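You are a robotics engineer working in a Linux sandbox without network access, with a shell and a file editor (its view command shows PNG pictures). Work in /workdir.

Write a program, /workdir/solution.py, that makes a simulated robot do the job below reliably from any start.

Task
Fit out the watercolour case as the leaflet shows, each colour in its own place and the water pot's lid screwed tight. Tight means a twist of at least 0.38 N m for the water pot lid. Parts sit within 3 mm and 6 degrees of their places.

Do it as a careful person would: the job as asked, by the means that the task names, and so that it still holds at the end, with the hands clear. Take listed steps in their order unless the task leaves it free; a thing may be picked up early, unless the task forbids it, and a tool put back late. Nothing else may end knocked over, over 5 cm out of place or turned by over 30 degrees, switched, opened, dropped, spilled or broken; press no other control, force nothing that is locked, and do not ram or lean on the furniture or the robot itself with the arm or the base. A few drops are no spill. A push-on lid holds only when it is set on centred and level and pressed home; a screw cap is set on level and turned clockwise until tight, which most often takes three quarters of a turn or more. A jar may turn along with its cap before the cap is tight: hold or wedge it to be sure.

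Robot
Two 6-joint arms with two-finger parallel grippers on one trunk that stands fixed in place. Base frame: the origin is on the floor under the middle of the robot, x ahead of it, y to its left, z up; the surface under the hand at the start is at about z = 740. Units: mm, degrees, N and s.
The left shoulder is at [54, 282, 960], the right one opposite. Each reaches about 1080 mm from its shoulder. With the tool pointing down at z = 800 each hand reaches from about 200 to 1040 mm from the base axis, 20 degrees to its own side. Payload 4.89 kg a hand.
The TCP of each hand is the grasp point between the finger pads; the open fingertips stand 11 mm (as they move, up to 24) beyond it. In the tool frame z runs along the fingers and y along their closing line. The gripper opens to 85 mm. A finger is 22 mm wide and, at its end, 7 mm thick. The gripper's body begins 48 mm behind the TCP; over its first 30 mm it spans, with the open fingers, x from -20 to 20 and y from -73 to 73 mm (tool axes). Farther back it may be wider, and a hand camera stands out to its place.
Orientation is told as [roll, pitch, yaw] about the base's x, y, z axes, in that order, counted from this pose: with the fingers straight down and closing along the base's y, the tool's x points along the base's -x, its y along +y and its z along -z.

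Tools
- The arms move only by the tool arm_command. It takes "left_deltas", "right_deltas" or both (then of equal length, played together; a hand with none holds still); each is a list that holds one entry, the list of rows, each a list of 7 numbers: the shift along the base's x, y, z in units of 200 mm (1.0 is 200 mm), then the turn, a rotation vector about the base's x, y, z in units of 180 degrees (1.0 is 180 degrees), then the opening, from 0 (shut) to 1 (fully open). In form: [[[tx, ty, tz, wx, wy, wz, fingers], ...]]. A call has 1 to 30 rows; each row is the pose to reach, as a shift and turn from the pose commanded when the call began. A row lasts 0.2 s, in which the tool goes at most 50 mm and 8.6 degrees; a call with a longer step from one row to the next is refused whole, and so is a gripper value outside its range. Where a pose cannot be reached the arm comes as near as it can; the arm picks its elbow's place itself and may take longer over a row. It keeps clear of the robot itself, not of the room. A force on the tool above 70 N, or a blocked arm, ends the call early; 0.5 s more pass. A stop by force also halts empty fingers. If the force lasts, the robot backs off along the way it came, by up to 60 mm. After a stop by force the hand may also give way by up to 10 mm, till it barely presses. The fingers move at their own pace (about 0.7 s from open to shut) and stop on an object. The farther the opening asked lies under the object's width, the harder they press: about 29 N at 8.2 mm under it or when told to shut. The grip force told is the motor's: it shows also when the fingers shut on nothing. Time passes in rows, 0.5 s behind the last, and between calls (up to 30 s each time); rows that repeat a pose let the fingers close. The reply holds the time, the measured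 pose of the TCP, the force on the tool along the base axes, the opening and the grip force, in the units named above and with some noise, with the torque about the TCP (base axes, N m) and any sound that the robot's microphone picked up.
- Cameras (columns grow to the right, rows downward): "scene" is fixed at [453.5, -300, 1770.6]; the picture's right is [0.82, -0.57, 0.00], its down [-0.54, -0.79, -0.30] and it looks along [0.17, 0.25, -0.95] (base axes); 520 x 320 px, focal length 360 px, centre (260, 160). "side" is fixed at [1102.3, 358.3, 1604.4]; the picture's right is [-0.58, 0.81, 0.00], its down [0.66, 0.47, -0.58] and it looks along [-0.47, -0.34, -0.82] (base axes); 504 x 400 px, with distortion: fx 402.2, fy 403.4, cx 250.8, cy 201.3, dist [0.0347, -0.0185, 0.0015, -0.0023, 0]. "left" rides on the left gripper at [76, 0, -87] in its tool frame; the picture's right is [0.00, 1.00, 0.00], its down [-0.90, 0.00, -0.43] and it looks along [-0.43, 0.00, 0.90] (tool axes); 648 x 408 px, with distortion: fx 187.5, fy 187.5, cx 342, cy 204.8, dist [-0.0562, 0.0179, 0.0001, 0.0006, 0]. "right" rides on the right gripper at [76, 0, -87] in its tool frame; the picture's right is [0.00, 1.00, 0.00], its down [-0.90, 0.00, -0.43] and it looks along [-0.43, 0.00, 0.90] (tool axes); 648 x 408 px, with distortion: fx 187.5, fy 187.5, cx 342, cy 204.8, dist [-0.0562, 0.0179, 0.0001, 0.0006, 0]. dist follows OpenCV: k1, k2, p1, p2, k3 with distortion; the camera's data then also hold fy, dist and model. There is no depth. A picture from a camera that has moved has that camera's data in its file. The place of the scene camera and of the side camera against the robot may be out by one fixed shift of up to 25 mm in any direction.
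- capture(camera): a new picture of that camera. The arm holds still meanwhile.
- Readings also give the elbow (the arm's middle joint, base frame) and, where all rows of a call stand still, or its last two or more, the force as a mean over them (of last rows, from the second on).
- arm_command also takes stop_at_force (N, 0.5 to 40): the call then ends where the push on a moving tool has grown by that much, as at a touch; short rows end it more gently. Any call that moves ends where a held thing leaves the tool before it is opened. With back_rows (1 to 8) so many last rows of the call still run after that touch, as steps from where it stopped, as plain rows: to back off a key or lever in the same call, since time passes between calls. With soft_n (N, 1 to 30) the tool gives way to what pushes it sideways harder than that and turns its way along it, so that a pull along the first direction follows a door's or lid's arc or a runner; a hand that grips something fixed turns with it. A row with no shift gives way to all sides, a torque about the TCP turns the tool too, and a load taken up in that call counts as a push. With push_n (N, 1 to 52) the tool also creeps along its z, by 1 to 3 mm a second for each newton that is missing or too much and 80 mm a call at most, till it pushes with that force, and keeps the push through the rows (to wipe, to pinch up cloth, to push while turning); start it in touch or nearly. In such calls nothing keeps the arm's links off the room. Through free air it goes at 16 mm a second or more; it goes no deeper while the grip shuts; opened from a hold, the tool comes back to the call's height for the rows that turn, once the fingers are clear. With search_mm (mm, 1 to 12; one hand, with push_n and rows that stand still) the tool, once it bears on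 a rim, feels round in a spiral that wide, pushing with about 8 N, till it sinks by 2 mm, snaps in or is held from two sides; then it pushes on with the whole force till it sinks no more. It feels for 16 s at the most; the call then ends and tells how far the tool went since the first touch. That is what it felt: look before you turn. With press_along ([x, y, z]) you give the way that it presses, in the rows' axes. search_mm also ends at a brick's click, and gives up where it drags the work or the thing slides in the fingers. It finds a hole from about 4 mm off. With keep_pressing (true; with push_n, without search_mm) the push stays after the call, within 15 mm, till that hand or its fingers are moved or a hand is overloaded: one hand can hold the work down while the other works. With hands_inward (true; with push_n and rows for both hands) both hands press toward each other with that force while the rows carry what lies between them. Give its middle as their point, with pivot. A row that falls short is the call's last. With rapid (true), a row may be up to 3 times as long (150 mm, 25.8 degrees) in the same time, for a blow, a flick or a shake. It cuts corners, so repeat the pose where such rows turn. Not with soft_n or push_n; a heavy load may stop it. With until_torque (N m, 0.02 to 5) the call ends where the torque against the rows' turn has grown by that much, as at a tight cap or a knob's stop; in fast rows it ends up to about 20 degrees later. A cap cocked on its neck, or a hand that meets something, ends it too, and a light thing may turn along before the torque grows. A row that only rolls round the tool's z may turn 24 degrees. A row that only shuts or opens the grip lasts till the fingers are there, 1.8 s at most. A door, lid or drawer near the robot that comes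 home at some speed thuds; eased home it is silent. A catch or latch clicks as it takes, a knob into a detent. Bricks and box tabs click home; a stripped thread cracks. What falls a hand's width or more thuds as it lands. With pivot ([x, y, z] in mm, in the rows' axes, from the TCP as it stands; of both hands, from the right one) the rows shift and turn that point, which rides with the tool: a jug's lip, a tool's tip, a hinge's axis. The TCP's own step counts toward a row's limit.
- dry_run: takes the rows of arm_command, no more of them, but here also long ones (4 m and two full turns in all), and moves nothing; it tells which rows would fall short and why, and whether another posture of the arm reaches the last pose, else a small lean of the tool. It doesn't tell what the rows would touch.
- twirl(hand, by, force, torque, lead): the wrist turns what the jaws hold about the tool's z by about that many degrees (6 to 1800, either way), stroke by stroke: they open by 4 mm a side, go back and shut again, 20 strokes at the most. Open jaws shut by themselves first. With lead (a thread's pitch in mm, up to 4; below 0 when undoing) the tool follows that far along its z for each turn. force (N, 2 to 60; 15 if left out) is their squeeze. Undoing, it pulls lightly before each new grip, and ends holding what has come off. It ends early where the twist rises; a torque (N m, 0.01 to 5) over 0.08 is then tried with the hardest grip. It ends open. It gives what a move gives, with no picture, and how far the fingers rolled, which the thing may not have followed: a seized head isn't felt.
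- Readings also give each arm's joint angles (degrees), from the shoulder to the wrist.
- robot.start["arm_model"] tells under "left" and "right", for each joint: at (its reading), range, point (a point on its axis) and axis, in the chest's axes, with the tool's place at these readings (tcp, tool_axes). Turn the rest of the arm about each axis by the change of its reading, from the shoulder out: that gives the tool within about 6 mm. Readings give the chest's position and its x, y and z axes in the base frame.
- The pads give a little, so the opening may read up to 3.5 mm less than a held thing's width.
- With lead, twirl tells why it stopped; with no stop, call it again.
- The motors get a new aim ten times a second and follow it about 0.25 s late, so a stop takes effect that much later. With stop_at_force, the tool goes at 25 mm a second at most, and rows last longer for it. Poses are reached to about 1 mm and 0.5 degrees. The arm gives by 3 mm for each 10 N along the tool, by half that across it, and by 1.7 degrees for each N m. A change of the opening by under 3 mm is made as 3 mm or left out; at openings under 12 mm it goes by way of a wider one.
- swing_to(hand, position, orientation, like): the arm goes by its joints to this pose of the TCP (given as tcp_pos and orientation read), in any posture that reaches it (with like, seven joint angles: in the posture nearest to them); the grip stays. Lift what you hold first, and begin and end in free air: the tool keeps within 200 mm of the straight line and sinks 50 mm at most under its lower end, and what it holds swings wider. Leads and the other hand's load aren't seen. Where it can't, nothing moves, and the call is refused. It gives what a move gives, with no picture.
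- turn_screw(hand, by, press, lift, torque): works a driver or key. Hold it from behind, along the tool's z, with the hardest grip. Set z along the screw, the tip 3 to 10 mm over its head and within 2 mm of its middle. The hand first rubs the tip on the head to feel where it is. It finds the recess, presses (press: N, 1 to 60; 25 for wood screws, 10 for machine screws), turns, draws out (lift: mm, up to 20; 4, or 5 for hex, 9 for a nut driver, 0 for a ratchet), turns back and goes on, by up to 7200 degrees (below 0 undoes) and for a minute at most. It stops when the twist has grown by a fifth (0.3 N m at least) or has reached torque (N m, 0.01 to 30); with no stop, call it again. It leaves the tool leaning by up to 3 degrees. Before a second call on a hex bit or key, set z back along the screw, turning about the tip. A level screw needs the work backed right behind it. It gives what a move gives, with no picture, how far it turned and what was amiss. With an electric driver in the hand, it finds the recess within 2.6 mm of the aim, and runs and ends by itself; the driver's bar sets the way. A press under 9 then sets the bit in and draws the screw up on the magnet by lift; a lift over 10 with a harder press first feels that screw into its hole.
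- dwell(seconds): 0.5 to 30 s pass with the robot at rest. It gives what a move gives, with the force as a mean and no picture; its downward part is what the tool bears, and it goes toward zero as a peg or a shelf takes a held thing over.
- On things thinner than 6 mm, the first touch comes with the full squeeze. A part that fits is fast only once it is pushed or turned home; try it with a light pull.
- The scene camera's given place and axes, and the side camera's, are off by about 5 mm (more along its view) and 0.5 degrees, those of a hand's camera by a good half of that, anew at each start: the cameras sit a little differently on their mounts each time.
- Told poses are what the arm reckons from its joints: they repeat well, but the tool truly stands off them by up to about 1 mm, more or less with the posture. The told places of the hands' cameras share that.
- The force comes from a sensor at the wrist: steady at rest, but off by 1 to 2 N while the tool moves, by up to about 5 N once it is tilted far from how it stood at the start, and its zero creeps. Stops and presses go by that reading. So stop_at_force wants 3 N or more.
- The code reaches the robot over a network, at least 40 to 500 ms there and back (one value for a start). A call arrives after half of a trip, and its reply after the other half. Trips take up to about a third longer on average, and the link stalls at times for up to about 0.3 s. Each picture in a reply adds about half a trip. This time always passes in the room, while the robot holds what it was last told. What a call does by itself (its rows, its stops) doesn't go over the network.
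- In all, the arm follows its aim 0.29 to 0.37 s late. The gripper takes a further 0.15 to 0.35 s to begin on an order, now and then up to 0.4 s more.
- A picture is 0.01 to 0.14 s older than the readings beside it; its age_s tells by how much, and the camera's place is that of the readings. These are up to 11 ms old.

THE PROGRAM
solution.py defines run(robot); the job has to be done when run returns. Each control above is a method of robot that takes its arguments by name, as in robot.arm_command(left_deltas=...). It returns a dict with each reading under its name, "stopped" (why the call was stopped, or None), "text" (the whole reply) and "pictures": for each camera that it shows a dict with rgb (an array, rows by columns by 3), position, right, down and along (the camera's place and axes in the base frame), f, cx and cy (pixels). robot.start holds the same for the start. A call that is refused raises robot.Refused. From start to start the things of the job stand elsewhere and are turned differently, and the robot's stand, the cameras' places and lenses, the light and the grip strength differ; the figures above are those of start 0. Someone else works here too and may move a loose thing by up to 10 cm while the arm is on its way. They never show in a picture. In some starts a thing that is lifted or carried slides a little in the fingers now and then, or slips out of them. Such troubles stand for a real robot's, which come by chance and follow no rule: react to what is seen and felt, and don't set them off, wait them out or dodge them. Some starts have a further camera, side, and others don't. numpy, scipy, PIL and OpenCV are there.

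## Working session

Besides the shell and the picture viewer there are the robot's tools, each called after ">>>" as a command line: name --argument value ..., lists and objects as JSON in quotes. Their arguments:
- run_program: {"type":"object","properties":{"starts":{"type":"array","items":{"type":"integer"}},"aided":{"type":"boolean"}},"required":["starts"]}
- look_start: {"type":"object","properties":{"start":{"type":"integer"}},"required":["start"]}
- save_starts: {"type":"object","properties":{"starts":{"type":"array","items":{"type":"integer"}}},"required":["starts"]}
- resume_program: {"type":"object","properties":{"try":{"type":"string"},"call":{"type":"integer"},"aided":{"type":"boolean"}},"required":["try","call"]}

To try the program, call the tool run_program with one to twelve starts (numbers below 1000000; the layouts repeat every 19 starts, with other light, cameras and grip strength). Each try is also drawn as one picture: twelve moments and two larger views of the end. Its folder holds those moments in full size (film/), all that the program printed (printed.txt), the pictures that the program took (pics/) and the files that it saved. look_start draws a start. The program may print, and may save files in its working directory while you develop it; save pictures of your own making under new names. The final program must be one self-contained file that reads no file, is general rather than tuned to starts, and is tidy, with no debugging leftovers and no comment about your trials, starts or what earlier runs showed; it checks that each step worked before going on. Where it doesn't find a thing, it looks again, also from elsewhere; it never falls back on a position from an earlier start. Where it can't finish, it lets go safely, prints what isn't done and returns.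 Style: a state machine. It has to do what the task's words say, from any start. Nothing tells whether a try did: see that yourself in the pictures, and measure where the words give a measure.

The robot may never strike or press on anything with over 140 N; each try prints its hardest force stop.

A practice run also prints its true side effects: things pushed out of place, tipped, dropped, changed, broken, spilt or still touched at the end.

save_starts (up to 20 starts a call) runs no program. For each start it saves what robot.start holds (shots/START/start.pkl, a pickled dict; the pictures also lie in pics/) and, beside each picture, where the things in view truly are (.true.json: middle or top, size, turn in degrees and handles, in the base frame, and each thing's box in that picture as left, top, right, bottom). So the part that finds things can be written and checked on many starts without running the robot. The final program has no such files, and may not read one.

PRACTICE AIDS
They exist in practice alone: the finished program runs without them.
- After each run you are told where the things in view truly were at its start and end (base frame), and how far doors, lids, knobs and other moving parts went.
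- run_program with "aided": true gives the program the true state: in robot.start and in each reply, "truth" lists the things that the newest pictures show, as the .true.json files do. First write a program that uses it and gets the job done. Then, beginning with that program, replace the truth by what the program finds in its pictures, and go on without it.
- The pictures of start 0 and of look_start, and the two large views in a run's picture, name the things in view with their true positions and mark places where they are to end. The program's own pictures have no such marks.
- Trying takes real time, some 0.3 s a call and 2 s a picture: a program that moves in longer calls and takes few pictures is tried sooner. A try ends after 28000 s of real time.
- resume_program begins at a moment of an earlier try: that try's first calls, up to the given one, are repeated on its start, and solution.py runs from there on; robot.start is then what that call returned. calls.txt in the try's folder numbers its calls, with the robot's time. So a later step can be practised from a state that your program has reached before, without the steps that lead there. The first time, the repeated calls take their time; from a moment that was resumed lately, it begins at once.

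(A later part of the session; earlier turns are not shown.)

View /workdir/v/b.png

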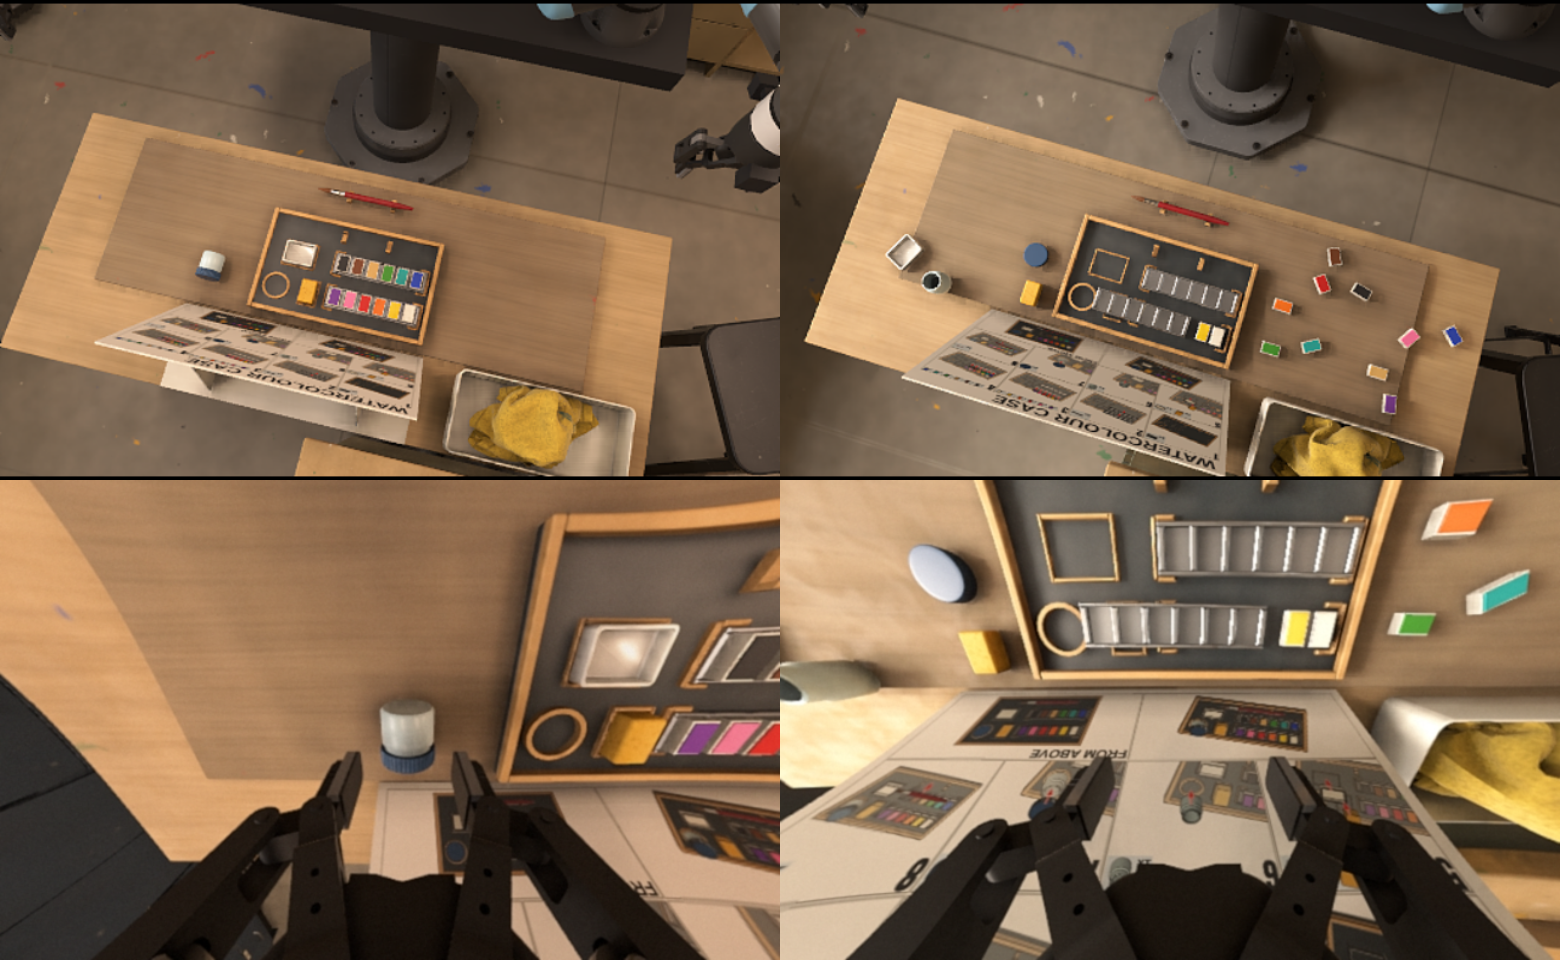

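View /workdir/v/a.png

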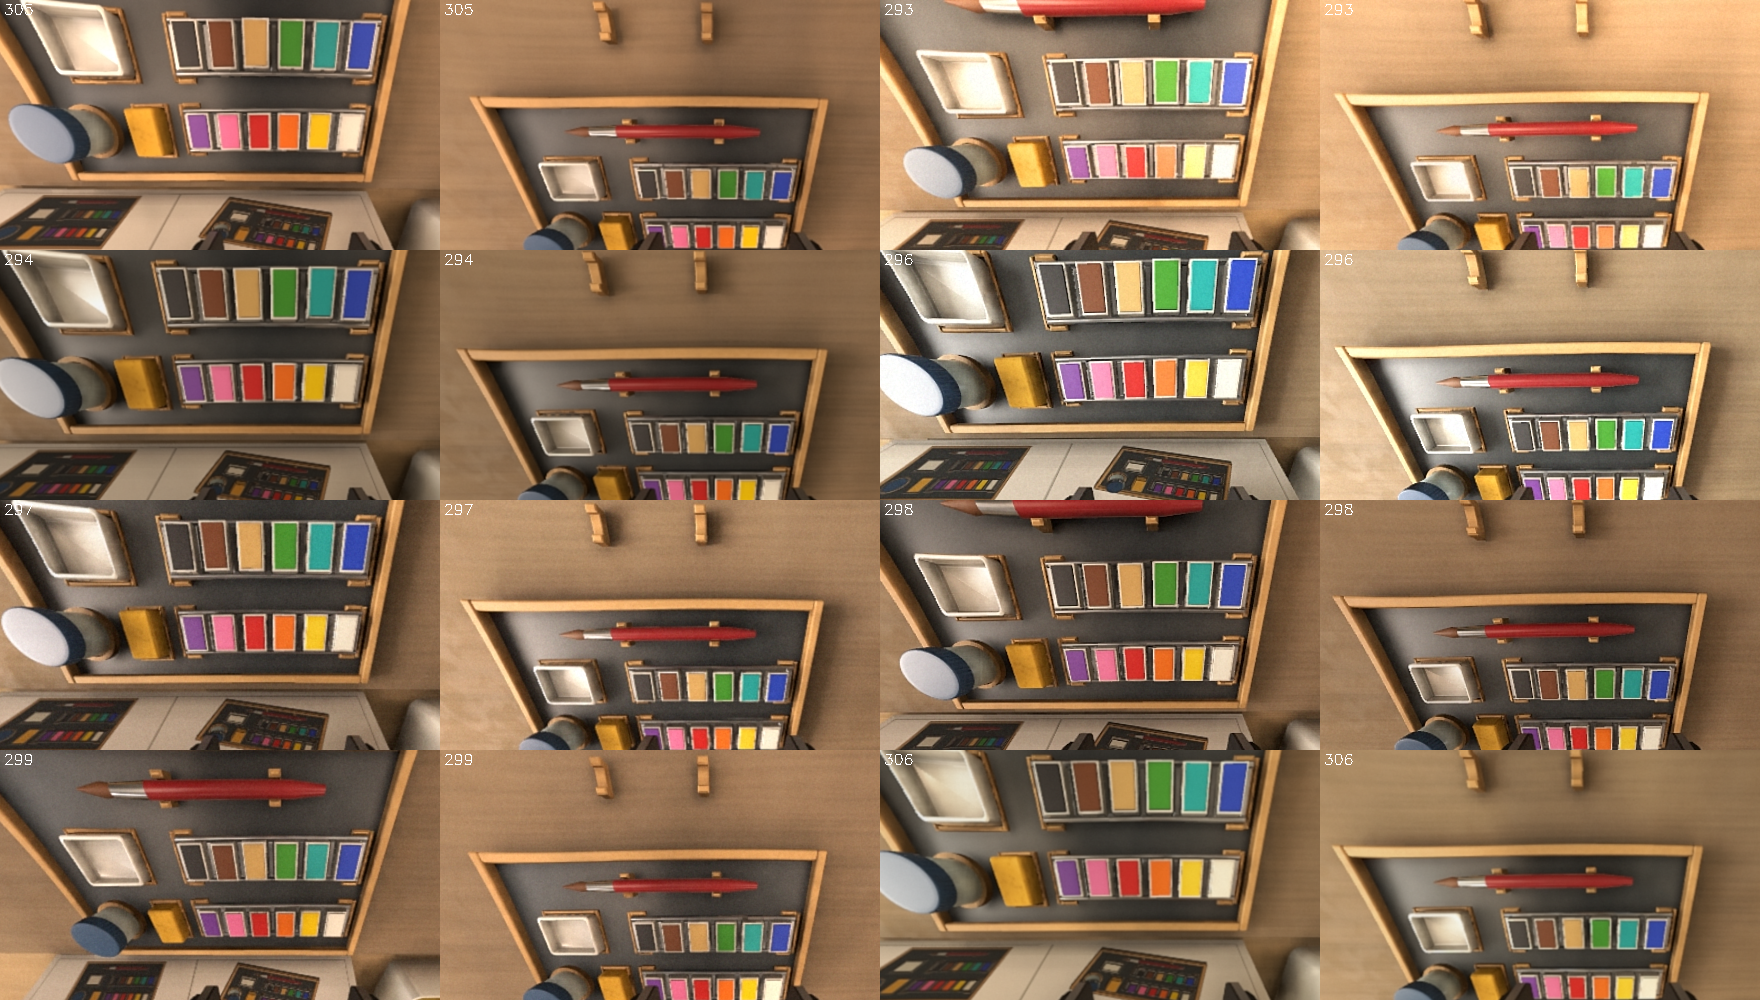

